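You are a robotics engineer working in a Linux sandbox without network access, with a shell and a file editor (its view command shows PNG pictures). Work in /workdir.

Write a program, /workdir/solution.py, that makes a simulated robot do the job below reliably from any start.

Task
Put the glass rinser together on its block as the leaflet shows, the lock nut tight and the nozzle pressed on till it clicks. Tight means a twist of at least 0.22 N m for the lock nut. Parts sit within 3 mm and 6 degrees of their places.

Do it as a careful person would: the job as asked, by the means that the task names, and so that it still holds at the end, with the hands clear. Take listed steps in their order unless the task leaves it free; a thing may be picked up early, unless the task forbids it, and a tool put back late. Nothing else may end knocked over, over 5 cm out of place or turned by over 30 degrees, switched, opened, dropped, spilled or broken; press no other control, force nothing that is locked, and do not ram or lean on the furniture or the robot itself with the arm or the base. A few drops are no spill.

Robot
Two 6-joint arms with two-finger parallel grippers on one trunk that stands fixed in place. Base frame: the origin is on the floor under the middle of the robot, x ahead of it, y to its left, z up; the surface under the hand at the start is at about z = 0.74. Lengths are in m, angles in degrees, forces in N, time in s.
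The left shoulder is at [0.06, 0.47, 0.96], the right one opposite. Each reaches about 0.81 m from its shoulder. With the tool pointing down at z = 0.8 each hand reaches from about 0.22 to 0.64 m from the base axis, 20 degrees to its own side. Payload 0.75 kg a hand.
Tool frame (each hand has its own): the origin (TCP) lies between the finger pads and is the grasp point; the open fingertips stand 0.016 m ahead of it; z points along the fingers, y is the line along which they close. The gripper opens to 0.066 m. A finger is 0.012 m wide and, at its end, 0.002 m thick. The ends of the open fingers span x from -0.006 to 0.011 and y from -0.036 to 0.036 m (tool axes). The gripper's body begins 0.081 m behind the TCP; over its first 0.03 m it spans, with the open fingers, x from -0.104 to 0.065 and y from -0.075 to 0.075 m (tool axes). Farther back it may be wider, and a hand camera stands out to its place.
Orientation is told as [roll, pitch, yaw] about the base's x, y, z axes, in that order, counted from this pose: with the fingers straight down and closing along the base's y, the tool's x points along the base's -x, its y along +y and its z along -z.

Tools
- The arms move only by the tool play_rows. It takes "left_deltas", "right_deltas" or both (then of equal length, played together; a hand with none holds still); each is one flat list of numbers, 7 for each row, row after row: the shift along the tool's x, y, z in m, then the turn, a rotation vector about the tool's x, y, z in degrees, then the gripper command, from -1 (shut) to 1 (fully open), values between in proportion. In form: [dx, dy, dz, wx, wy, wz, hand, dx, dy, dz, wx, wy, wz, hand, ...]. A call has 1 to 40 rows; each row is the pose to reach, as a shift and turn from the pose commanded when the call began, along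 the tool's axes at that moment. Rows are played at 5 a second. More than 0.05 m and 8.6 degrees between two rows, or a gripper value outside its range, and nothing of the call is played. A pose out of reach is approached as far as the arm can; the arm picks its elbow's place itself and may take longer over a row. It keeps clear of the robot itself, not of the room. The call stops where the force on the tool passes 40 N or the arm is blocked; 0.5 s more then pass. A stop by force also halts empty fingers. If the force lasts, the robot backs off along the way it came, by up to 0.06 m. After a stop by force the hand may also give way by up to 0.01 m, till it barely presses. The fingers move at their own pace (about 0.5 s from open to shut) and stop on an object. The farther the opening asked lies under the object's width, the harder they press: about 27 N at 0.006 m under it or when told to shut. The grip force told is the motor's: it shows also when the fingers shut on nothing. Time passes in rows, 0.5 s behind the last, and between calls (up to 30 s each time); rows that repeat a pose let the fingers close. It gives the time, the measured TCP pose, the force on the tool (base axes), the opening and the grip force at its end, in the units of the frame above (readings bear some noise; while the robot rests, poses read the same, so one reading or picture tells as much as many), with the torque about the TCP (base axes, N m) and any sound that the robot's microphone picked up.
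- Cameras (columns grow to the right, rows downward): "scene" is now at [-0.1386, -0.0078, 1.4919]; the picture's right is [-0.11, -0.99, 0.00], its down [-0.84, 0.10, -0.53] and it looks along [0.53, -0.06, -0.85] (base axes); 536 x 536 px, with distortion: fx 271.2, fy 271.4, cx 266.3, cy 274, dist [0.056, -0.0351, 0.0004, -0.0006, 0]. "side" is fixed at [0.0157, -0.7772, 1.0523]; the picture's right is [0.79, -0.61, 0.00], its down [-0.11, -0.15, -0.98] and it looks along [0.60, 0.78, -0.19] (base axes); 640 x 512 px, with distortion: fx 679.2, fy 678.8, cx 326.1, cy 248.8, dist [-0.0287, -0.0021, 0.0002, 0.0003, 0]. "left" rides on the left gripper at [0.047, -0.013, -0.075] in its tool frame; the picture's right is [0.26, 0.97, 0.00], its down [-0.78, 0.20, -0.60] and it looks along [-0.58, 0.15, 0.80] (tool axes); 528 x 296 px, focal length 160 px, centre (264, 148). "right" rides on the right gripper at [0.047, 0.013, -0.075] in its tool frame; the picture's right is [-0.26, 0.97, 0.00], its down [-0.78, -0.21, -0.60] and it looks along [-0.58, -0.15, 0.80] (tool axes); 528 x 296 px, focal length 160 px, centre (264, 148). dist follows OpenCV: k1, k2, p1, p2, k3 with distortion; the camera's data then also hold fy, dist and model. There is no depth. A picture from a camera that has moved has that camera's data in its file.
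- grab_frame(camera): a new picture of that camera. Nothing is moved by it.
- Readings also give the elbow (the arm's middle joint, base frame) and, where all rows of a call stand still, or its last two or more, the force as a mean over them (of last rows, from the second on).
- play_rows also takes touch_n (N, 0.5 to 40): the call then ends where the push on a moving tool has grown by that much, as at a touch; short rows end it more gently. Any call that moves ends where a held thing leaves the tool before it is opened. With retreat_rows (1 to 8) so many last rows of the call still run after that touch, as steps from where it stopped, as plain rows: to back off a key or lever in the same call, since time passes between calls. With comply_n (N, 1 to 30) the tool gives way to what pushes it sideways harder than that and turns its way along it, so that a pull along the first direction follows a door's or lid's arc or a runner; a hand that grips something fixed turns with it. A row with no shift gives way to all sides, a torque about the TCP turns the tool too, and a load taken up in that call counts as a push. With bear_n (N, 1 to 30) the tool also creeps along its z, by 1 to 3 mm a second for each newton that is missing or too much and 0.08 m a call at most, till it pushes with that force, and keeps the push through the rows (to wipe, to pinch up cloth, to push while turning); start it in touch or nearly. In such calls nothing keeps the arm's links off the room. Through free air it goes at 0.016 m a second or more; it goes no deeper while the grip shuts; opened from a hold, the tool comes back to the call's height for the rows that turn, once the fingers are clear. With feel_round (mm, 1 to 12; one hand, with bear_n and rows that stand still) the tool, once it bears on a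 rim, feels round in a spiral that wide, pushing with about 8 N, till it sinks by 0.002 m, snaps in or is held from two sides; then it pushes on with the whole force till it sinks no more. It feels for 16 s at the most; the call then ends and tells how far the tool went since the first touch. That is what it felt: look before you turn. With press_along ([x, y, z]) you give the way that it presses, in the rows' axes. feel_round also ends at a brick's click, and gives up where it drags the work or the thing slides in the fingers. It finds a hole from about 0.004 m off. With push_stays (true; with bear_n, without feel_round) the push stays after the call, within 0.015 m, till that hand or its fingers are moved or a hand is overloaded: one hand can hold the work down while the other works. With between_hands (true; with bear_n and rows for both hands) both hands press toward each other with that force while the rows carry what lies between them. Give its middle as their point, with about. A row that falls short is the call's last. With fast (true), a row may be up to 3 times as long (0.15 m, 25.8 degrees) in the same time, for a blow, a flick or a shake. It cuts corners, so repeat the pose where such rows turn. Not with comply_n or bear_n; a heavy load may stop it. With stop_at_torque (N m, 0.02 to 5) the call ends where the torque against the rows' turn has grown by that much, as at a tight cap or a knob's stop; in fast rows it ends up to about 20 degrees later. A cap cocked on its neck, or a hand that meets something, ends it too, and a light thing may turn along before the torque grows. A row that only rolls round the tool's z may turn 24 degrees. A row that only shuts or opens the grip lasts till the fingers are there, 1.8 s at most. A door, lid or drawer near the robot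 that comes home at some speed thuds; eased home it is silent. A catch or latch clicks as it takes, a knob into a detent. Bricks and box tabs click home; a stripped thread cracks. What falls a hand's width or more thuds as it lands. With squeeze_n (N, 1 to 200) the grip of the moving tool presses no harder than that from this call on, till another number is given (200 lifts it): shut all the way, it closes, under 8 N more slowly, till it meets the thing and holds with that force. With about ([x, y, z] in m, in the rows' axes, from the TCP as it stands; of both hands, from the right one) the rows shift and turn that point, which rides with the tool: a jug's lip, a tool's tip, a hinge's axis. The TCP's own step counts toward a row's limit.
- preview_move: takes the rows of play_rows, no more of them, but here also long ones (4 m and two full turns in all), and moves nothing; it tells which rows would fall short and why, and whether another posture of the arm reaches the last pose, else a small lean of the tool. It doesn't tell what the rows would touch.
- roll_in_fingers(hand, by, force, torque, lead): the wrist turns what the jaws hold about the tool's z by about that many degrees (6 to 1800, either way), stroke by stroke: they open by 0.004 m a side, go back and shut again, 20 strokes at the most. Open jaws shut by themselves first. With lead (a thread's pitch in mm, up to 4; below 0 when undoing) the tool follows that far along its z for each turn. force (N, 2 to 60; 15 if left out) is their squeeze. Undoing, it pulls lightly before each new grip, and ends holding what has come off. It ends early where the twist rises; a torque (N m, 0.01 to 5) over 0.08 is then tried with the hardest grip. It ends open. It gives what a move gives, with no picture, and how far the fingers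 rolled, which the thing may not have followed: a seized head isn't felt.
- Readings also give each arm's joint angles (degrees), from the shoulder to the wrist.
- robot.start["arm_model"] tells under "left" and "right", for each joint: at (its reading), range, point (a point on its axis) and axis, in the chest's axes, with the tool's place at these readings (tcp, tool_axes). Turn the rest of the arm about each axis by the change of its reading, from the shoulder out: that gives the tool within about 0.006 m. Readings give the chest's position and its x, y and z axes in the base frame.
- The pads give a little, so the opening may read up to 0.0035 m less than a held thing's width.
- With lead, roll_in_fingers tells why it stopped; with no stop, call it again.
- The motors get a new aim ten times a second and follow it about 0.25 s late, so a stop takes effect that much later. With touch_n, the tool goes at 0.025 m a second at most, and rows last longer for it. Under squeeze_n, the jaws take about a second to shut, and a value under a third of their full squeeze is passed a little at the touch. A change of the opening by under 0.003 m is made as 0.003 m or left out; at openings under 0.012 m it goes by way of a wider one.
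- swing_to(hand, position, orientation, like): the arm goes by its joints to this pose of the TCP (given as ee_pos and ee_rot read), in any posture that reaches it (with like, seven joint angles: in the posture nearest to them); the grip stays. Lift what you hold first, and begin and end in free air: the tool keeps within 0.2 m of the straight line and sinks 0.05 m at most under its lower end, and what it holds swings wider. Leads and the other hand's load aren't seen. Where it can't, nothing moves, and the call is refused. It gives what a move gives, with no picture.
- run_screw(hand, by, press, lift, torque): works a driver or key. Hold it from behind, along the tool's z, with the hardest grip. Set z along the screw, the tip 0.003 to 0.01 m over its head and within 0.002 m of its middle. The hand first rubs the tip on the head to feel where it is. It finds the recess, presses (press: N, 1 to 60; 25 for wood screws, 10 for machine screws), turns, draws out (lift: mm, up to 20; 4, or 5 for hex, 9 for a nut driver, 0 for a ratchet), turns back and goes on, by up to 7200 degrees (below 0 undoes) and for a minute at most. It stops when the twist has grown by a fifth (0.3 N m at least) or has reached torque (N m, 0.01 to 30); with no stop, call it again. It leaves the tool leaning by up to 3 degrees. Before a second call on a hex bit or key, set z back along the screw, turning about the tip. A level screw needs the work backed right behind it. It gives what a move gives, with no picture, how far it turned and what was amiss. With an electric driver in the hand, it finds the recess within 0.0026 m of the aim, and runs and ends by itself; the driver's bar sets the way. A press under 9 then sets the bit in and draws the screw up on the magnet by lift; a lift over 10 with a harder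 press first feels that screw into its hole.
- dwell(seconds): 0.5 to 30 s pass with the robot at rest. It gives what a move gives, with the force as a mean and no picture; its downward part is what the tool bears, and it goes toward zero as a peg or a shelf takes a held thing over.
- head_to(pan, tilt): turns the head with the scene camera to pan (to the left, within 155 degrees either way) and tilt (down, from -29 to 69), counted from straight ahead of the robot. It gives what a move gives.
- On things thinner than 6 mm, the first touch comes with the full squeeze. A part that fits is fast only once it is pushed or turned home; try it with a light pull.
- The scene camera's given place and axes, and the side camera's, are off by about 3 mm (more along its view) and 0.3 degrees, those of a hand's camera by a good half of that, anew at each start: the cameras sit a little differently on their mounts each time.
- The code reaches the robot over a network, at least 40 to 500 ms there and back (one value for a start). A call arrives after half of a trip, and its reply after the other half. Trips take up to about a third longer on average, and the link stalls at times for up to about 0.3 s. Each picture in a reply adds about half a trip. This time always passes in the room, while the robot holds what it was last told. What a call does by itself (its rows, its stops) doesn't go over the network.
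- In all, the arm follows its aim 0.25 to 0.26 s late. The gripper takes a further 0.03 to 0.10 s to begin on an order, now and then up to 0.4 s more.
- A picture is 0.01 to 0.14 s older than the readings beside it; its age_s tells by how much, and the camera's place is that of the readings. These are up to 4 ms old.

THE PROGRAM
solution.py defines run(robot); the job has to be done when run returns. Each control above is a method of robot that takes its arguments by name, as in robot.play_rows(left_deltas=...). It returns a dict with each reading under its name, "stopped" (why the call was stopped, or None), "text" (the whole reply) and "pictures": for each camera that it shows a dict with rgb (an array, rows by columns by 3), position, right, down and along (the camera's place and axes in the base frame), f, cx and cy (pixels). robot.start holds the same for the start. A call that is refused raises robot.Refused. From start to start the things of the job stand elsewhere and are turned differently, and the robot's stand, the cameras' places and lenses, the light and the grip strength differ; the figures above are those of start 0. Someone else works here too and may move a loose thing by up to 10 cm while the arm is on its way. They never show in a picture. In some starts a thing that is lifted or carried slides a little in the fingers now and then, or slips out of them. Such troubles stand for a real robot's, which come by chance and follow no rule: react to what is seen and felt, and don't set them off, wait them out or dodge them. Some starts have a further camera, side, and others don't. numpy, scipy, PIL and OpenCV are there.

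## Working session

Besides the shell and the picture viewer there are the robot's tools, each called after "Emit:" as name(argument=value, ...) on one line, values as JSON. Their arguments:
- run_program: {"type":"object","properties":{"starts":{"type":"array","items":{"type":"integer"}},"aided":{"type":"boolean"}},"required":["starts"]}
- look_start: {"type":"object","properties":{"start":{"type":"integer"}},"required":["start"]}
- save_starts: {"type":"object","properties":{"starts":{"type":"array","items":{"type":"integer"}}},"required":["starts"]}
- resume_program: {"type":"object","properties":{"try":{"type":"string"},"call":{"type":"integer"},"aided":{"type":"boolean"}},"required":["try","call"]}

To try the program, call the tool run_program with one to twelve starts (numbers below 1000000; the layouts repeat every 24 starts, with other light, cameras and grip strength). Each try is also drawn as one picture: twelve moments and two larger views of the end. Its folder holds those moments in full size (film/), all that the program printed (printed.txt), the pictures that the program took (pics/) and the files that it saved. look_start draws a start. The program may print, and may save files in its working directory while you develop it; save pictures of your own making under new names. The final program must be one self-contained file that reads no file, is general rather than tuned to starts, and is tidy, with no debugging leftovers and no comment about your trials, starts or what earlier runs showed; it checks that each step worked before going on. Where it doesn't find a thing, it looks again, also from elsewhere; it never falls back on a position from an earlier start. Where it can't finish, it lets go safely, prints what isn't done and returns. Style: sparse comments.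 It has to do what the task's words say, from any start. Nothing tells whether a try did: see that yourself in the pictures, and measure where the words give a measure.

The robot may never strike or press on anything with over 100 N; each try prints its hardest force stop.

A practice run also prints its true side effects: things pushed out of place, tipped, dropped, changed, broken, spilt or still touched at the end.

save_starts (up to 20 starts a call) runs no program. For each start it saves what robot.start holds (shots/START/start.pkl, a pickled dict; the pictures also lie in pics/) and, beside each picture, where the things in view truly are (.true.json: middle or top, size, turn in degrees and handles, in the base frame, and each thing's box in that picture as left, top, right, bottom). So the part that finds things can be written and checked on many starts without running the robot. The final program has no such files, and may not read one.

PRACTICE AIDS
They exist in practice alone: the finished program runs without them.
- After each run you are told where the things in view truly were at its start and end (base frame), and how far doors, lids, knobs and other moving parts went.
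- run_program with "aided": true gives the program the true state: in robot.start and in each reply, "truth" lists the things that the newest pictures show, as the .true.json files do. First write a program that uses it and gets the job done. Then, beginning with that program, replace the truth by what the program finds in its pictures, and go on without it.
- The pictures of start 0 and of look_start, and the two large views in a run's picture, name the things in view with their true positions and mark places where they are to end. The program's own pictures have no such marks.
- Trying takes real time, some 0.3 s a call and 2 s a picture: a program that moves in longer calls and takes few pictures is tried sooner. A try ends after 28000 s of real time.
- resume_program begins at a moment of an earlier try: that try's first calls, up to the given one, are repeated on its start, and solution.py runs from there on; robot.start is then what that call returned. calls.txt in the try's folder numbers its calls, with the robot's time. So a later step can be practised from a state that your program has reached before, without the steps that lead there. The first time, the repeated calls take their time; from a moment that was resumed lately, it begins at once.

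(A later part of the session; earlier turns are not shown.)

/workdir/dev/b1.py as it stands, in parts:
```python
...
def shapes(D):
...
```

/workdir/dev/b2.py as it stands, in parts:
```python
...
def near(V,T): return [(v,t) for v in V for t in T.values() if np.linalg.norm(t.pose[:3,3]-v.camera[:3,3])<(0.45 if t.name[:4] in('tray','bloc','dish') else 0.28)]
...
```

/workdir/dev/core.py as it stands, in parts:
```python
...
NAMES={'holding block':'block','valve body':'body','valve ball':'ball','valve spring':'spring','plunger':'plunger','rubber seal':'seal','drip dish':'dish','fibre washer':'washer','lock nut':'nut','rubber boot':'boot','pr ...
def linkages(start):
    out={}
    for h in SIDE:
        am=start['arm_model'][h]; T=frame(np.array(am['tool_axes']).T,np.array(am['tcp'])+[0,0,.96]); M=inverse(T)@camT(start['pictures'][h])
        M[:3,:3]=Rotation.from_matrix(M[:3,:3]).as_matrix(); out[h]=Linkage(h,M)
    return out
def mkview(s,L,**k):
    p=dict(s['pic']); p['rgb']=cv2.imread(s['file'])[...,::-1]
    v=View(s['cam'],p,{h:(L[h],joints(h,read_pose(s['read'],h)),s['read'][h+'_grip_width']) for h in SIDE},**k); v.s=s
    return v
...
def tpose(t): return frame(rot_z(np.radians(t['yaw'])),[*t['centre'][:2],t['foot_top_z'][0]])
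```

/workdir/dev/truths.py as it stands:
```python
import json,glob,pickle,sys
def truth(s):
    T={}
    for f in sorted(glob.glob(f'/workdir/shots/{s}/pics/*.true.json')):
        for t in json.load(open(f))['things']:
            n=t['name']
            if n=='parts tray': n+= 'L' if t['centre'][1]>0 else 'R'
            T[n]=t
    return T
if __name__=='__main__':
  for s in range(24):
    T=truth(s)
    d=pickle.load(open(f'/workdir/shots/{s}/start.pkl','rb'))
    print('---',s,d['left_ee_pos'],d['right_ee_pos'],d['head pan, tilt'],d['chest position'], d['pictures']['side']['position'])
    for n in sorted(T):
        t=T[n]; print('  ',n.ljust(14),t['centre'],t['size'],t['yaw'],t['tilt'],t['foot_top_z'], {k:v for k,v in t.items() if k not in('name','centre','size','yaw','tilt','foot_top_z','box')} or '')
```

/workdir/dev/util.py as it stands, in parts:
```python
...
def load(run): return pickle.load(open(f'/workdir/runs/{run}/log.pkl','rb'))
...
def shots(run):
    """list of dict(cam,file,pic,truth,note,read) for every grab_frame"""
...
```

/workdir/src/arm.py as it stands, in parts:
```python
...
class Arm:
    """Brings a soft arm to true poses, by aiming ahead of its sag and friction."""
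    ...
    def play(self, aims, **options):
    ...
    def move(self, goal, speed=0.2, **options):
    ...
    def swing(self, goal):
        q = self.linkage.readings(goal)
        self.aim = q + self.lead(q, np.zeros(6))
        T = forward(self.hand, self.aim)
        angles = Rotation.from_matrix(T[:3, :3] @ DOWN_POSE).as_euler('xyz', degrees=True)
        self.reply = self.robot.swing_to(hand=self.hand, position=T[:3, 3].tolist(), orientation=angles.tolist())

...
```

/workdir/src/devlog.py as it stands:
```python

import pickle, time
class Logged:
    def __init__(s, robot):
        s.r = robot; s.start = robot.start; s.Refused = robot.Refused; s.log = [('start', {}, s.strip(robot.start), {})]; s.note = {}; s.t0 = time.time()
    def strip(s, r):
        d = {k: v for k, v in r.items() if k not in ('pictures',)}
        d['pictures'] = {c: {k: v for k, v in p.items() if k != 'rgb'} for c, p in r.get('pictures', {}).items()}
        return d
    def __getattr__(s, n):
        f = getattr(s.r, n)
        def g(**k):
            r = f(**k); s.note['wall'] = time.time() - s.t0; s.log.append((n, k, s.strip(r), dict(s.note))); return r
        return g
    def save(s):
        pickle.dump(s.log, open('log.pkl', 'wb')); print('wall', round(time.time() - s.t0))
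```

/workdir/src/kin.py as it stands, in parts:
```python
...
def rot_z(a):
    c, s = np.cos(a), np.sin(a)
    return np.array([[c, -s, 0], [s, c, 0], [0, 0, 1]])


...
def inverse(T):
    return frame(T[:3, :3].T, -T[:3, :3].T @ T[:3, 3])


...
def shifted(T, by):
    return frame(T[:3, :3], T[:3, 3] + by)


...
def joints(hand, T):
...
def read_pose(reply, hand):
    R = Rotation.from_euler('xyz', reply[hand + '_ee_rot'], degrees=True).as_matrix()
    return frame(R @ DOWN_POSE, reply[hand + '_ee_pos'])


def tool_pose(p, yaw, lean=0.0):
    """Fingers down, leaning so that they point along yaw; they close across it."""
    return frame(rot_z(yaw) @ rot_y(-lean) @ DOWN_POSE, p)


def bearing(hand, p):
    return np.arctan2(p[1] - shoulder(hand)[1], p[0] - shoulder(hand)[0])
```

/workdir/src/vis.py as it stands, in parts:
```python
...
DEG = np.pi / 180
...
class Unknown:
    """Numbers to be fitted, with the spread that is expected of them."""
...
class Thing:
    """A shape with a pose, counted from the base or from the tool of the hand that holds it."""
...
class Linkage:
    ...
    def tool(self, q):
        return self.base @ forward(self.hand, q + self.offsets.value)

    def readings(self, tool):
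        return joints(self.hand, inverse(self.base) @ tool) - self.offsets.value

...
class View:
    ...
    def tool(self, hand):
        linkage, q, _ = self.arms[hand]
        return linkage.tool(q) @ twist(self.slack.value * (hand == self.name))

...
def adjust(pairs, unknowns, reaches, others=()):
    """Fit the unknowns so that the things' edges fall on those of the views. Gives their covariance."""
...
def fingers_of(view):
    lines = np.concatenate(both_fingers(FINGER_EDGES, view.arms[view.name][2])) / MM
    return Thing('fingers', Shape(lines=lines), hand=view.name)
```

Emit:
run_program(starts=[1,4,6], aided=true)

```text
start 1: the program ran to its end; ended at 204 s after 124 calls; force stops 0; side effects: none; picture: runs/008_start1/film.png
truly, at the start (base frame, m): holding block middle [0.511, 0.049, 0.76], turned -92.0 degrees; valve body middle [0.477, 0.183, 0.769], turned -56.0 degrees; valve ball middle [0.582, 0.268, 0.75], turned -23.0 degrees; valve spring middle [0.558, 0.424, 0.749], turned 87.0 degrees; plunger middle [0.423, 0.304, 0.771], turned 132.0 degrees; rubber seal middle [0.538, 0.257, 0.755], turned -90.0 degrees; drip dish middle [0.594, -0.199, 0.754], turned -88.0 degrees; fibre washer middle [0.538, 0.179, 0.754], turned -90.0 degrees; rubber boot middle [0.396, 0.396, 0.748], turned 135.0 degrees; press star middle [0.47, -0.113, 0.76], turned -88.0 degrees; lock nut middle [0.579, 0.339, 0.75], turned -144.0 degrees; spray nozzle middle [0.465, -0.225, 0.756], turned -88.0 degrees; parts tray middle [0.538, -0.162, 0.751], turned -88.0 degrees; parts tray middle [0.538, 0.255, 0.748], turned -90.0 degrees
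truly, at the end (base frame, m): holding block middle [0.511, 0.049, 0.76], turned -92.0 degrees; valve body middle [0.477, 0.183, 0.769], turned -56.0 degrees; valve ball middle [0.582, 0.268, 0.75], turned -23.0 degrees; valve spring middle [0.558, 0.424, 0.749], turned 87.0 degrees; plunger middle [0.423, 0.304, 0.771], turned 132.0 degrees; rubber seal middle [0.538, 0.257, 0.755], turned -90.0 degrees; drip dish middle [0.594, -0.199, 0.754], turned -88.0 degrees; fibre washer middle [0.538, 0.179, 0.754], turned -90.0 degrees; rubber boot middle [0.396, 0.396, 0.748], turned 135.0 degrees; press star middle [0.47, -0.113, 0.76], turned -88.0 degrees; lock nut middle [0.579, 0.339, 0.75], turned -144.0 degrees; spray nozzle middle [0.465, -0.225, 0.756], turned -88.0 degrees; parts tray middle [0.538, 0.255, 0.748], turned -90.0 degrees; parts tray middle [0.538, -0.162, 0.751], turned -88.0 degrees
wall 166

start 4: the program ran to its end; ended at 188 s after 124 calls; force stops 0; side effects: none; picture: runs/008_start4/film.png
truly, at the start (base frame, m): holding block middle [0.529, 0.097, 0.76], turned 100.0 degrees; valve body middle [0.439, 0.231, 0.769], turned -18.0 degrees; valve ball middle [0.417, 0.315, 0.75], turned 58.0 degrees; valve spring middle [0.498, 0.405, 0.753], turned -155.0 degrees; plunger middle [0.611, 0.34, 0.771], turned -175.0 degrees; rubber seal middle [0.538, 0.307, 0.755], turned -90.0 degrees; drip dish middle [0.593, -0.165, 0.754], turned -90.0 degrees; fibre washer middle [0.538, 0.229, 0.754], turned -90.0 degrees; rubber boot middle [0.472, 0.468, 0.748], turned -173.0 degrees; press star middle [0.472, -0.073, 0.76], turned -90.0 degrees; lock nut middle [0.608, 0.277, 0.75], turned 61.0 degrees; spray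 nozzle middle [0.463, -0.185, 0.756], turned -90.0 degrees; parts tray middle [0.538, -0.125, 0.751], turned -90.0 degrees; parts tray middle [0.538, 0.305, 0.748], turned -90.0 degrees
truly, at the end (base frame, m): holding block middle [0.529, 0.097, 0.76], turned 100.0 degrees; valve body middle [0.439, 0.231, 0.769], turned -18.0 degrees; valve ball middle [0.417, 0.315, 0.75], turned 58.0 degrees; valve spring middle [0.498, 0.405, 0.753], turned -155.0 degrees; plunger middle [0.611, 0.34, 0.771], turned -175.0 degrees; rubber seal middle [0.538, 0.307, 0.755], turned -90.0 degrees; drip dish middle [0.593, -0.165, 0.754], turned -90.0 degrees; fibre washer middle [0.538, 0.229, 0.754], turned -90.0 degrees; rubber boot middle [0.472, 0.468, 0.748], turned -173.0 degrees; press star middle [0.472, -0.073, 0.76], turned -90.0 degrees; lock nut middle [0.608, 0.277, 0.75], turned 61.0 degrees; spray nozzle middle [0.463, -0.185, 0.756], turned -90.0 degrees; parts tray middle [0.538, 0.305, 0.748], turned -90.0 degrees; parts tray middle [0.538, -0.125, 0.751], turned -90.0 degrees
wall 158

start 6: the program ran to its end; ended at 199 s after 124 calls; force stops 0; side effects: none; picture: runs/008_start6/film.png
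truly, at the start (base frame, m): holding block middle [0.492, 0.081, 0.76], turned -92.0 degrees; valve body middle [0.458, 0.235, 0.769], turned -90.0 degrees; valve ball middle [0.645, 0.462, 0.746], turned 81.0 degrees; valve spring middle [0.647, 0.293, 0.753], turned 119.0 degrees; plunger middle [0.419, 0.438, 0.767], turned 61.0 degrees; rubber seal middle [0.538, 0.307, 0.755], turned -90.0 degrees; drip dish middle [0.593, -0.165, 0.754], turned -90.0 degrees; fibre washer middle [0.538, 0.229, 0.754], turned -90.0 degrees; rubber boot middle [0.472, 0.462, 0.748], turned 42.0 degrees; press star middle [0.472, -0.073, 0.76], turned -90.0 degrees; lock nut middle [0.619, 0.404, 0.75], turned 137.0 degrees; spray nozzle middle [0.463, -0.185, 0.756], turned -90.0 degrees; parts tray middle [0.538, -0.125, 0.751], turned -90.0 degrees; parts tray middle [0.538, 0.305, 0.748], turned -90.0 degrees
truly, at the end (base frame, m): holding block middle [0.492, 0.081, 0.76], turned -92.0 degrees; valve body middle [0.458, 0.235, 0.769], turned -90.0 degrees; valve ball middle [0.645, 0.462, 0.746], turned 81.0 degrees; valve spring middle [0.647, 0.293, 0.753], turned 119.0 degrees; plunger middle [0.419, 0.438, 0.767], turned 61.0 degrees; rubber seal middle [0.538, 0.307, 0.755], turned -90.0 degrees; drip dish middle [0.593, -0.165, 0.754], turned -90.0 degrees; fibre washer middle [0.538, 0.229, 0.754], turned -90.0 degrees; rubber boot middle [0.472, 0.462, 0.748], turned 42.0 degrees; press star middle [0.472, -0.073, 0.76], turned -90.0 degrees; lock nut middle [0.619, 0.404, 0.75], turned 137.0 degrees; spray nozzle middle [0.463, -0.185, 0.756], turned -90.0 degrees; parts tray middle [0.538, 0.305, 0.748], turned -90.0 degrees; parts tray middle [0.538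, -0.125, 0.751], turned -90.0 degrees
wall 159
```

```bash
cd /workdir/dev; cat > b8.py <<'EOF'
from core import *
E={}
for ri,f in enumerate(sorted(glob.glob('/workdir/runs/%s*'%sys.argv[1]))):
    log=load(os.path.basename(f)); pq=None
    for n,k,r,note in log:
        if n=='play_rows':
            h=note['hand']; T=read_pose(r,h); q=joints(h,T); e=rot_z(-q[0])@(T[:3,3]-note['target'])*1e3
            if abs(e[2])<20:
                E.setdefault(note['step'],[]).append(e)
                if ri==0 and note['k'] in (1,2) : print(h[0],note['step'],e.round(1),'daim',np.degrees(note['aim']-pa).round(2)[:3],'dq',np.degrees(q-pq).round(2),'lag',np.degrees(note['aim']-q).round(2)[[0,1,2,4]],round(r['time_s']-pt,1))
            pq=q; pa=note['aim']; pt=r['time_s']
for s,e in E.items(): print(s,np.mean(e,0).round(2),np.std(e,0).round(2),(np.linalg.norm(np.array(e)[:,:2],axis=1)<.4).mean().round(2))
EOF
python b8.py 008
```

```text
l -1 [-0.1 -0.5 -0.6] daim [-0.02  5.02  4.99] dq [-0.01  3.91  4.06  0.06 -7.85 -0.14] lag [ 0.37 -0.47 -0.04 -0.26] 1.9
l 0 [ 1.1 -0.2 -0.6] daim [-0.03  0.5  -1.05] dq [ 0.05  0.64 -0.4  -0.02  0.08  0.16] lag [ 0.29 -0.61 -0.68 -0.33] 1.4
l 1 [1.8 0.2 2. ] daim [0.03 0.25 0.7 ] dq [ 0.05 -0.03  0.14  0.02 -0.42  0.14] lag [ 0.27 -0.32 -0.13  0.09] 1.4
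l 2 [-0.3 -0.  -0.5] daim [-0.56  0.42  0.18] dq [-0.03  0.39  0.34  0.   -0.19 -0.03] lag [-0.25 -0.29 -0.29  0.28] 1.4
l 3 [-1.1 -0.1 -0.2] daim [ 0.   -1.38 -0.42] dq [ 0.02 -0.05  0.02 -0.08  0.22  0.16] lag [-0.28 -1.62 -0.73  0.06] 1.4
l 4 [-0.6  0.2 -1.3] daim [ 0.57  1.42 -0.2 ] dq [ 0.04  0.17 -0.04  0.   -0.13  0.14] lag [ 0.25 -0.37 -0.88  0.19] 1.4
l 5 [-1.   0.2 -0.2] daim [-0.53 -1.38 -0.07] dq [-0.08 -0.12 -0.04  0.22  0.23  0.12] lag [-0.2  -1.63 -0.91 -0.04] 1.4
l 6 [-0.5 -0.4 -0.2] daim [-0.03  1.98 -0.36] dq [-0.02  0.67 -0.24 -0.17 -0.06 -0.03] lag [-0.22 -0.32 -1.03  0.01] 1.8
l 7 [ 0.4 -0.3  0.1] daim [ 0.52  0.98 -0.36] dq [ 0.02  0.87 -0.21 -0.02 -0.35  0.03] lag [ 0.28 -0.21 -1.18  0.36] 1.8
l -1 [1.2 1.  0.1] daim [-0.01  6.38  3.93] dq [-0.25  5.29  3.86  0.33 -9.11 -0.66] lag [-0.43 -0.34 -0.06 -0.09] 2.0
l 0 [-0.7  1.  -0.7] daim [0.06 0.45 0.01] dq [ 0.02  0.42  0.12 -0.06  0.12 -0.04] lag [-0.39 -0.31 -0.18 -0.22] 1.5
l 1 [2.4 0.1 2.2] daim [-0.14  0.48 -1.11] dq [-0.26  0.36 -0.4   0.54 -0.3  -0.64] lag [-0.27 -0.19 -0.89  0.08] 1.4
l 2 [-0.6 -0.3 -0.3] daim [-0.01  0.39  0.98] dq [ 0.    0.37  0.34 -0.22  0.04  0.16] lag [-0.29 -0.17 -0.25  0.04] 1.4
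l 3 [-0.8  0.1 -0.9] daim [ 0.58  0.03 -0.73] dq [ 0.04  0.15 -0.15  0.06  0.27  0.05] lag [ 0.26 -0.29 -0.83 -0.23] 1.4
l 4 [-0.1 -0.3  0.3] daim [-0.56 -1.22 -0.1 ] dq [-0.01 -0.13 -0.03 -0.21 -0.07 -0.09] lag [-0.3  -1.38 -0.9  -0.16] 1.4
l 5 [ 0.3  0.8 -0.2] daim [ 0.59  1.15 -0.03] dq [ 0.23  0.16 -0.13 -0.3   0.07  0.54] lag [ 0.07 -0.38 -0.8  -0.23] 1.4
l 6 [-0.1  0.7  0.8] daim [-0.48  0.6  -0.1 ] dq [-0.13  0.44 -0.03  0.5  -0.05 -0.49] lag [-0.27 -0.22 -0.87 -0.18] 1.8
l 7 [-0.1  0.3 -0.6] daim [-0.1   1.17 -0.32] dq [-0.15  1.21 -0.21  0.37 -0.24 -0.55] lag [-0.23 -0.26 -0.97  0.06] 1.8
r -1 [ 1.1 -0.4  0.2] daim [-0.02  5.53  4.12] dq [-0.06  4.25  4.17 -0.22 -8.48 -0.15] lag [-0.22 -0.5   0.24 -0.4 ] 2.0
r 0 [-0.2  0.4 -1.5] daim [ 0.54  0.61 -0.27] dq [ 0.12  0.62  0.1   0.01 -0.09 -0.08] lag [ 0.19 -0.5  -0.13 -0.3 ] 1.4
r 1 [1.5 0.4 1.3] daim [-0.48  0.28 -0.93] dq [-0.01  0.06 -0.05  0.03 -0.42 -0.02] lag [-0.28 -0.28 -1.    0.12] 1.3
r 2 [-0.1  0.1  0. ] daim [-0.07  0.4   1.01] dq [-0.08  0.34  0.23  0.08 -0.12 -0.22] lag [-0.26 -0.22 -0.21  0.24] 1.5
r 3 [-0.4 -0.3 -0.5] daim [-0.02  0.   -0.79] dq [ 0.02  0.09 -0.03 -0.19  0.1   0.12] lag [-0.3  -0.32 -0.98  0.14] 1.4
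r 4 [ 1.1 -0.2  1.7] daim [ 0.53 -1.26 -0.04] dq [-0.01 -0.1  -0.35  0.07  0.26 -0.15] lag [ 0.25 -1.47 -0.67 -0.12] 1.4
r 5 [-0.1 -0.1 -0.9] daim [0.02 1.41 0.6 ] dq [ 0.01  0.42 -0.06  0.    0.27  0.01] lag [ 0.26 -0.48 -0.02 -0.39] 1.4
r 6 [0.7 0.1 0.6] daim [ 0.01  0.56 -0.82] dq [ 0.09  0.42 -0.09 -0.15 -0.26  0.07] lag [ 0.19 -0.34 -0.74 -0.12] 1.8
r 7 [-0.3  0.4 -1. ] daim [-0.5   1.09 -0.19] dq [-0.    1.2  -0.14  0.12 -0.08 -0.05] lag [-0.3  -0.45 -0.79 -0.05] 1.8
r -1 [ 0.5 -1.6 -0.2] daim [0.51 5.82 4.67] dq [-0.04  4.53  4.23 -0.12 -9.07  0.15] lag [ 0.44 -0.36 -0.27  0.14] 2.0
r 0 [-0.6 -1.1 -0.2] daim [-0.01  0.34 -0.76] dq [ 0.06  0.43 -0.17  0.01  0.45  0.02] lag [ 0.37 -0.45 -0.86 -0.3 ] 1.5
r 1 [0.1 0.2 0.2] daim [ 0.14  0.5  -0.22] dq [ 0.14  0.43 -0.11  0.07 -0.22  0.07] lag [ 0.37 -0.38 -0.97 -0.09] 1.4
r 2 [ 0.1 -0.9 -0.1] daim [-0.66  0.32 -0.06] dq [-0.1   0.36 -0.12 -0.17  0.04  0.03] lag [-0.19 -0.42 -0.91 -0.13] 1.4
r 3 [-0.3  0.8 -0.3] daim [ 0.67 -1.2   0.85] dq [ 0.25 -0.05  0.12 -0.14 -0.07  0.35] lag [ 0.24 -1.57 -0.19 -0.06] 1.4
r 4 [-0.7  0.9 -0.2] daim [-0.52  0.   -0.78] dq [-0.04 -0.03 -0.01  0.24  0.16 -0.05] lag [-0.24 -1.54 -0.96 -0.21] 1.4
r 5 [ 0.3 -0.8  0.3] daim [-0.11  1.19 -0.13] dq [-0.21 -0.01 -0.02  0.   -0.27  0.09] lag [-0.14 -0.34 -1.08  0.06] 1.4
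r 6 [ 0.5 -0.2  0.5] daim [ 0.48  0.63 -0.12] dq [ 0.13  0.69 -0.36 -0.23  0.27  0.11] lag [ 0.2  -0.4  -0.83 -0.21] 1.8
r 7 [-0.1 -0.2  0.1] daim [ 0.03  0.93 -0.17] dq [ 0.    0.85 -0.02  0.01 -0.22  0.07] lag [ 0.23 -0.32 -0.98  0.01] 1.8
-1 [0.59 0.03 0.15] [0.54 0.68 0.62] 0.17
0 [ 0.58  0.09 -0.06] [0.83 0.65 0.7 ] 0.03
1 [0.22 0.13 0.14] [0.94 0.5  0.91] 0.25
2 [-0.06 -0.18 -0.05] [0.9  0.42 0.79] 0.25
3 [-0.03 -0.02 -0.1 ] [0.73 0.42 0.7 ] 0.17
4 [ 0.    0.04 -0.03] [0.87 0.42 0.87] 0.25
5 [ 0.23 -0.02  0.1 ] [0.72 0.56 0.82] 0.28
6 [0.02 0.03 0.19] [1.12 0.4  1.11] 0.17
7 [-0.2   0.05 -0.12] [0.63 0.39 0.81] 0.39
```

```bash
cd /workdir/dev; cat > b9.py <<'EOF'
from core import *
log=load('008_start1'); E=[]
for i,(n,k,r,note) in enumerate(log):
    if n=='play_rows':
        h=note['hand']; T=read_pose(r,h); q=joints(h,T); ja=np.array(r[h+'_joint angles'])
        if 22<i<33: print(ja,np.degrees(q).round(2),r[h+'_ee_pos'],r[h+'_ee_rot'],r[h+'_elbow'])
print(log[30][2]['text'])
am=log[0][2]['arm_model']
for h in SIDE:
  for j in am[h]['joints']: print(j)
s=shots('007_start1')[5]; print(s['pic'])
EOF
python b9.py
```

```text
[ 49.1   9.9   0.  118.4   0.3  31.5  28.9] [-49.1    9.84 118.46  -0.23  31.48 -29.04] [0.331, 0.1565, 0.8721] [-10.3, -17.5, -18.3] [0.1321, 0.387, 1.2449]
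[ 49.1  10.3   0.  118.5   0.2  31.7  29.1] [-49.08  10.26 118.58  -0.29  31.6  -29.07] [0.3298, 0.1579, 0.8683] [-10.0, -16.9, -18.3] [0.1331, 0.385, 1.2451]
[ 49.3  10.6   0.  118.1  -0.2  31.4  29.6] [-49.35  10.61 118.18   0.25  31.31 -29.71] [0.3311, 0.155, 0.8682] [-10.0, -17.3, -18.3] [0.1342, 0.3839, 1.244]
[ 49.4  11.    0.  118.4   0.   31.5  29.4] [-49.34  10.98 118.51   0.03  31.35 -29.55] [0.3289, 0.157, 0.8637] [-9.7, -16.6, -18.4] [0.136, 0.3819, 1.2429]
[ 49.3  11.1   0.  118.4  -0.1  31.6  29.5] [-49.3   11.13 118.37   0.09  31.62 -29.5 ] [0.3291, 0.1574, 0.8631] [-9.5, -16.4, -18.5] [0.136, 0.3819, 1.2429]
[ 49.3  11.    0.  118.3   0.1  31.6  29.6] [-49.31  11.   118.33  -0.13  31.55 -29.59] [0.3292, 0.1566, 0.8643] [-9.8, -16.5, -18.2] [0.135, 0.382, 1.2432]
[ 49.1  11.2   0.  118.2   0.4  31.7  29. ] [-49.08  11.15 118.2   -0.42  31.61 -29.04] [0.3303, 0.157, 0.8638] [-9.8, -16.4, -18.3] [0.1361, 0.382, 1.2431]
[ 49.2  11.6   0.  118.1   0.   31.6  29.3] [-49.21  11.6  118.17   0.08  31.56 -29.53] [0.33, 0.1573, 0.8608] [-9.4, -16.2, -18.4] [0.1379, 0.38, 1.242]
[ 49.4  12.8   0.  118.   -0.4  31.4  30. ] [-49.36  12.81 117.96   0.44  31.33 -30.08] [0.3297, 0.157, 0.8534] [-8.9, -15.6, -18.4] [0.141, 0.375, 1.2389]
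[ 45.   -0.1   0.  120.5   0.3  39.7 -28.6] [-45.02  -0.04 120.46  -0.43  39.65  28.59] [0.3322, 0.1962, 0.9204] [9.5, -17.6, -74.8] [0.102, 0.428, 1.26]
time_s: 48.5
left_ee_pos: [0.33, 0.1573, 0.8608]
left_ee_rot: [-9.4, -16.2, -18.4]
left_contact_force: [-1.7, 3.1, 0.0]
left_moment: [-0.07, 0.01, -0.03]
left_grip_width: 0.0661
left_finger_force: 0.2
left_joint angles: [49.2, 11.6, 0.0, 118.1, 0.0, 31.6, 29.3]
left_elbow: [0.1379, 0.38, 1.242]
right_ee_pos: [0.3359, -0.1082, 1.021]
right_ee_rot: [-0.8, 0.8, 0.4]
right_contact_force: [-0.1, -0.4, 0.0]
right_moment: [0.0, -0.02, -0.03]
right_grip_width: 0.0661
right_finger_force: 0.0
right_joint angles: [52.6, 20.1, 0.0, 70.0, 0.1, 91.1, 52.2]
right_elbow: [0.1569, -0.3441, 1.2209]
left joints allow a turn about the tool's z of: [200.0, -140.0]
chest position: [-0.0002, -0.0001, 0.9598]
chest axes: [[1.0, 0.0, 0.0], [0.0, 1.0, 0.0], [0.0, 0.0, 1.0]]
head pan, tilt: [13.9, 57.2]Traceback (most recent call last):
  File "/workdir/dev/b9.py", line 10, in <module>
    for j in am[h]['joints']: print(j)
             ~~~~~^^^^^^^^^^
KeyError: 'joints'
```

```bash
cd /workdir/src; cat > exp5.py <<'EOF'

def run(robot):
    robot = Logged(robot)
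    try: go(robot)
    finally: robot.save()
def go(robot):
    h='left'; a=Arm(robot,h); tr={t['name']:t for t in robot.start['truth']}
    p=np.array(tr['rubber seal']['centre'])+[0,0,.075]
    T=tool_pose(p,bearing(h,p),18*DEG)
    a.swing(shifted(T,[0,0,.06])); a.move(T,speed=.08); robot.grab_frame(camera=h)
    seq=[(0,0)]*2+[(0,.1)]*8+[(0,-.1)]*8+[(2,-.15)]*9+[(1,.1)]*6+[(4,.1)]*8
    for j,d in seq:
        aim=a.aim.copy(); aim[j]+=d*DEG; robot.note.update(aim=aim); a.play([aim,aim]); robot.grab_frame(camera=h)
    a.reply=robot.dwell(seconds=3); robot.grab_frame(camera=h)
EOF
cat kin.py vis.py arm.py devlog.py exp5.py > ../solution.py
```

```text
(no output)
```

Emit:
run_program(starts=[4], aided=true)

```text
start 4: the program ran to its end; ended at 63 s after 87 calls; force stops 0; side effects: none; picture: runs/009_start4/film.png
truly, at the start (base frame, m): holding block middle [0.529, 0.097, 0.76], turned 100.0 degrees; valve body middle [0.439, 0.231, 0.769], turned -18.0 degrees; valve ball middle [0.417, 0.315, 0.75], turned 58.0 degrees; valve spring middle [0.498, 0.405, 0.753], turned -155.0 degrees; plunger middle [0.611, 0.34, 0.771], turned -175.0 degrees; rubber seal middle [0.538, 0.307, 0.755], turned -90.0 degrees; drip dish middle [0.593, -0.165, 0.754], turned -90.0 degrees; fibre washer middle [0.538, 0.229, 0.754], turned -90.0 degrees; rubber boot middle [0.472, 0.468, 0.748], turned -173.0 degrees; press star middle [0.472, -0.073, 0.76], turned -90.0 degrees; lock nut middle [0.608, 0.277, 0.75], turned 61.0 degrees; spray nozzle middle [0.463, -0.185, 0.756], turned -90.0 degrees; parts tray middle [0.538, -0.125, 0.751], turned -90.0 degrees; parts tray middle [0.538, 0.305, 0.748], turned -90.0 degrees
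truly, at the end (base frame, m): holding block middle [0.529, 0.097, 0.76], turned 100.0 degrees; valve body middle [0.439, 0.231, 0.769], turned -18.0 degrees; valve ball middle [0.417, 0.315, 0.75], turned 58.0 degrees; valve spring middle [0.498, 0.405, 0.753], turned -155.0 degrees; plunger middle [0.611, 0.34, 0.771], turned -175.0 degrees; rubber seal middle [0.538, 0.307, 0.755], turned -90.0 degrees; drip dish middle [0.593, -0.165, 0.754], turned -90.0 degrees; fibre washer middle [0.538, 0.229, 0.754], turned -90.0 degrees; rubber boot middle [0.472, 0.468, 0.748], turned -173.0 degrees; press star middle [0.472, -0.073, 0.76], turned -90.0 degrees; lock nut middle [0.608, 0.277, 0.75], turned 61.0 degrees; spray nozzle middle [0.463, -0.185, 0.756], turned -90.0 degrees; parts tray middle [0.538, 0.305, 0.748], turned -90.0 degrees; glass rinser leaflet middle [0.81, 0.187, 0.873], turned -88.0 degrees; parts tray middle [0.538, -0.125, 0.751], turned -90.0 degrees
wall 83
```

```bash
cd /workdir/dev; cat > b10.py <<'EOF'
from b2 import *
import b1
run='009_start4'; SH=shapes(D); L=linkages(load(run)[0][2]); V=[mkview(s,L) for s in shots(run)]; l=L['left']
adjust([(v,fingers_of(v)) for v in V[:4]],[l.mount_error],(14,10,7,5,3,2,1.2))
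T={}
for n,t in truths.truth(4).items():
    n=NAMES.get(n)
    if n in ('trayL','block','seal','washer','nut','body','ball','plunger','boot'): T[n]=Thing(n,SH[n]); T[n].put(tpose(t),[.4*MM,.4*MM,.2*MM,0,0,.4*DEG])
O=list(T.values()); adjust(near(V[::10],T),[l.offsets,l.foot_error],(24,16,12,8,6,4,3,2),O); adjust(near(V[::4],T),[l.offsets,l.foot_error]+[t.motion for t in O],(2,1.5,1.2),O)
for i,v in enumerate(V):
    v.slack=Unknown([2*MM]*3+[.7*DEG]*3); adjust(near([v],T),[v.slack],(3,2,1.5,1.2,1.2),O)
    q=v.arms['left'][1]; qt=l.readings(v.tool('left')); aim=v.s['note']['aim']; qc=joints('left',v.told@inverse(l.told_mount))
    if i==0: q0,qt0,a0,qc0=q,qt,aim,qc
    f=lambda x:' '.join('%5.2f'%u for u in x)
    print(f(np.degrees(aim-a0)[[0,1,2,4]]),'|read',f(np.degrees(q-q0)),'|true',f(np.degrees(qt-qt0)),'|sl',f(v.slack.value*np.r_[[1e3]*3,[57.3]*3]))
print(V[3].s['pic'])
EOF
python b10.py
```

```text
 0.00  0.00  0.00  0.00 |read  0.00  0.00  0.00  0.00  0.00  0.00 |true  0.00  0.00  0.00  0.00  0.00  0.00 |sl -0.04 -0.09 -0.08 -0.01  0.02 -0.00
 0.00  0.00  0.00  0.00 |read  0.02  0.04 -0.01 -0.01  0.07  0.02 |true  0.02  0.04 -0.01 -0.02  0.06  0.03 |sl -0.08 -0.08 -0.11  0.00  0.01 -0.01
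 0.00  0.00  0.00  0.00 |read -0.00  0.12 -0.04  0.00  0.12 -0.01 |true  0.02  0.09  0.06  0.02 -0.01 -0.02 |sl  0.16  0.20 -0.00 -0.02 -0.03 -0.03
 0.10  0.00  0.00  0.00 |read  0.01  0.14 -0.02 -0.00  0.08  0.01 |true  0.04  0.13  0.04  0.01  0.03  0.00 |sl  0.21  0.21  0.01 -0.02  0.02 -0.03
 0.20  0.00  0.00  0.00 |read  0.20  0.11  0.08 -0.15  0.01  0.41 |true  0.15  0.14  0.07  0.01  0.01  0.17 |sl  0.02 -0.16  0.10 -0.09  0.04 -0.05
 0.30  0.00  0.00  0.00 |read  0.29  0.11  0.12 -0.10 -0.24  0.26 |true  0.30  0.15  0.07 -0.08 -0.21  0.30 |sl -0.13  0.10  0.08 -0.03  0.04  0.05
 0.40  0.00  0.00  0.00 |read  0.37  0.14  0.15 -0.09 -0.28  0.23 |true  0.37  0.17  0.11 -0.02 -0.25  0.22 |sl -0.06  0.08  0.02 -0.04  0.05  0.03
 0.50  0.00  0.00  0.00 |read  0.44  0.14  0.19 -0.08 -0.33  0.20 |true  0.46  0.18  0.12 -0.05 -0.26  0.18 |sl -0.11  0.11  0.02 -0.03  0.07 -0.01
 0.60  0.00  0.00  0.00 |read  0.52  0.20  0.11 -0.07 -0.21  0.17 |true  0.57  0.19  0.15 -0.14 -0.25  0.26 |sl  0.08  0.15 -0.00  0.02  0.01 -0.02
 0.70  0.00  0.00  0.00 |read  0.62  0.19  0.25  0.18  0.36  0.16 |true  0.62  0.24  0.16  0.19  0.45  0.15 |sl -0.14 -0.00  0.05 -0.02  0.08 -0.01
 0.80  0.00  0.00  0.00 |read  0.62  0.21  0.22  0.18  0.37  0.16 |true  0.63  0.25  0.17  0.16  0.40  0.15 |sl -0.11  0.00  0.07 -0.00  0.04 -0.04
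 0.70  0.00  0.00  0.00 |read  0.63  0.24  0.17  0.17  0.39  0.17 |true  0.64  0.26  0.16  0.18  0.39  0.12 |sl -0.04  0.03  0.05 -0.01  0.03 -0.06
 0.60  0.00  0.00  0.00 |read  0.63  0.25  0.15  0.22  0.40  0.04 |true  0.64  0.27  0.15  0.20  0.37  0.09 |sl -0.05 -0.01  0.09  0.00  0.01  0.01
 0.50  0.00  0.00  0.00 |read  0.68  0.27  0.13  0.03  0.40  0.24 |true  0.66  0.28  0.15  0.17  0.34  0.06 |sl -0.03  0.02  0.03 -0.08 -0.01 -0.05
 0.40  0.00  0.00  0.00 |read  0.64  0.31  0.10  0.15  0.39 -0.08 |true  0.65  0.30  0.12  0.25  0.36 -0.20 |sl -0.08  0.18 -0.13 -0.07 -0.01 -0.04
 0.30  0.00  0.00  0.00 |read  0.65  0.34  0.08  0.15  0.38 -0.07 |true  0.65  0.32  0.08  0.24  0.38 -0.18 |sl -0.07  0.14 -0.19 -0.06  0.01 -0.05
 0.20  0.00  0.00  0.00 |read  0.66  0.32  0.07  0.14 -0.09 -0.05 |true  0.65  0.34  0.07  0.17 -0.07 -0.12 |sl  0.14 -0.12  0.11 -0.02  0.07 -0.03
 0.10  0.00  0.00  0.00 |read  0.63  0.35  0.05  0.16  0.01 -0.10 |true  0.65  0.35  0.08  0.15 -0.05 -0.12 |sl  0.04  0.09  0.09 -0.01  0.00 -0.04
 0.00  0.00  0.00  0.00 |read  0.57  0.31  0.15  0.13 -0.07 -0.04 |true  0.55  0.35  0.13  0.23 -0.10 -0.20 |sl -0.15 -0.07  0.12 -0.06 -0.00 -0.06
 0.00  0.00 -0.15  0.00 |read  0.55  0.31  0.20  0.14 -0.01 -0.07 |true  0.56  0.37  0.12  0.16  0.03 -0.11 |sl -0.22 -0.01  0.09 -0.02  0.04 -0.04
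 0.00  0.00 -0.30  0.00 |read  0.53  0.38  0.08  0.16  0.34 -0.10 |true  0.54  0.38  0.09  0.16  0.30 -0.11 |sl -0.06  0.05 -0.02 -0.01 -0.00 -0.03
 0.00  0.00 -0.45  0.00 |read  0.52  0.36 -0.18  0.16  0.61 -0.11 |true  0.52  0.38 -0.18  0.17  0.57 -0.13 |sl -0.21 -0.05 -0.00 -0.01 -0.02 -0.01
 0.00  0.00 -0.60  0.00 |read  0.53  0.43 -0.31 -0.02 -0.12  0.05 |true  0.52  0.39 -0.20 -0.03 -0.23  0.02 |sl  0.19 -0.18 -0.06  0.00 -0.02 -0.03
 0.00  0.00 -0.75  0.00 |read  0.52  0.42 -0.30 -0.01 -0.02  0.03 |true  0.51  0.40 -0.25 -0.04 -0.08 -0.00 |sl  0.07 -0.18 -0.06  0.01  0.00 -0.05
 0.00  0.00 -0.90  0.00 |read  0.48  0.43 -0.34  0.01  0.21 -0.03 |true  0.50  0.42 -0.31 -0.06  0.15  0.09 |sl -0.08 -0.03 -0.04  0.03 -0.02  0.03
 0.00  0.00 -1.05  0.00 |read  0.48  0.45 -0.79 -0.04  0.44  0.10 |true  0.50  0.42 -0.79 -0.10  0.48  0.15 |sl -0.06  0.00 -0.27  0.02  0.03 -0.02
 0.00  0.00 -1.20  0.00 |read  0.53  0.43 -1.00 -0.23  0.66  0.31 |true  0.48  0.46 -1.05 -0.08  0.75  0.13 |sl -0.03 -0.23 -0.07 -0.08  0.08 -0.01
 0.00  0.00 -1.35  0.00 |read  0.46  0.44 -1.03 -0.03  0.08  0.08 |true  0.47  0.43 -1.00 -0.05  0.04  0.10 |sl -0.09  0.00 -0.13 -0.00 -0.01 -0.00
 0.00  0.10 -1.35  0.00 |read  0.46  0.48 -1.11 -0.03  0.03  0.08 |true  0.46  0.43 -1.00 -0.05 -0.14  0.10 |sl -0.01 -0.02 -0.10 -0.00 -0.08  0.00
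 0.00  0.20 -1.35  0.00 |read  0.45  0.46 -1.06 -0.03  0.10  0.07 |true  0.45  0.45 -1.03 -0.03  0.04  0.08 |sl -0.07 -0.07 -0.11 -0.00 -0.02  0.00
 0.00  0.30 -1.35  0.00 |read  0.44  0.48 -1.10 -0.02  0.11  0.06 |true  0.45  0.47 -1.06 -0.06  0.03  0.09 |sl -0.13 -0.05 -0.09  0.01 -0.04 -0.00
 0.00  0.40 -1.35  0.00 |read  0.43  0.50 -1.13 -0.02  0.03  0.04 |true  0.43  0.47 -1.02 -0.01 -0.15  0.06 |sl -0.02 -0.09 -0.03 -0.01 -0.09  0.03
 0.00  0.50 -1.35  0.00 |read  0.42  0.53 -1.13 -0.01  0.00  0.03 |true  0.43  0.50 -1.05 -0.05 -0.13  0.10 |sl -0.05 -0.04 -0.07  0.01 -0.06  0.03
 0.00  0.60 -1.35  0.00 |read  0.42  0.77 -1.07  0.27  0.30 -0.10 |true  0.42  0.78 -1.06  0.37  0.35 -0.16 |sl  0.23  0.13  0.02 -0.07  0.08  0.02
 0.00  0.60 -1.35  0.10 |read  0.42  0.81 -1.17  0.27  0.46 -0.10 |true  0.41  0.78 -1.08  0.38  0.33 -0.16 |sl  0.09  0.07  0.01 -0.07 -0.04  0.04
 0.00  0.60 -1.35  0.20 |read  0.42  0.83 -1.21  0.27  0.47 -0.11 |true  0.41  0.82 -1.16  0.38  0.40 -0.18 |sl  0.00  0.06 -0.01 -0.07 -0.02  0.03
 0.00  0.60 -1.35  0.30 |read  0.41  0.85 -1.24  0.28  0.49 -0.12 |true  0.41  0.83 -1.18  0.35  0.40 -0.16 |sl  0.06  0.09 -0.02 -0.05 -0.02  0.02
 0.00  0.60 -1.35  0.40 |read  0.40  0.87 -1.25  0.28  0.48 -0.14 |true  0.40  0.83 -1.15  0.37  0.35 -0.17 |sl  0.08  0.10 -0.03 -0.06 -0.05  0.04
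 0.00  0.60 -1.35  0.50 |read  0.40  0.88 -1.24  0.28  0.46 -0.14 |true  0.38  0.85 -1.16  0.38  0.35 -0.18 |sl  0.05  0.02 -0.05 -0.06 -0.04  0.04
 0.00  0.60 -1.35  0.60 |read  0.36  0.86 -1.20  0.19  1.04 -0.19 |true  0.39  0.90 -1.27  0.14  1.13 -0.13 |sl -0.10  0.04  0.01  0.02  0.08 -0.01
 0.00  0.60 -1.35  0.70 |read  0.36  0.88 -1.26  0.19  1.08 -0.19 |true  0.37  0.92 -1.31  0.15  1.13 -0.15 |sl -0.05 -0.02  0.06  0.01  0.06 -0.01
 0.00  0.60 -1.35  0.80 |read  0.35  0.90 -1.30  0.19  1.09 -0.20 |true  0.37  0.92 -1.30  0.13  1.09 -0.13 |sl -0.04  0.01  0.03  0.02  0.02 -0.01
 0.00  0.60 -1.35  0.80 |read  0.34  0.93 -1.36  0.20  1.14 -0.21 |true  0.35  0.93 -1.33  0.14  1.04 -0.15 |sl -0.08 -0.15  0.08  0.03 -0.04  0.00
{'position': array([0.469 , 0.3171, 0.8854]), 'right': array([ 0.0836,  0.9933, -0.0801]), 'down': array([0.5893, 0.0155, 0.8077]), 'along': array([ 0.8036, -0.1147, -0.584 ]), 'f': 160.0, 'cx': 264.0, 'cy': 148.0, 'age_s': 0.032}
```

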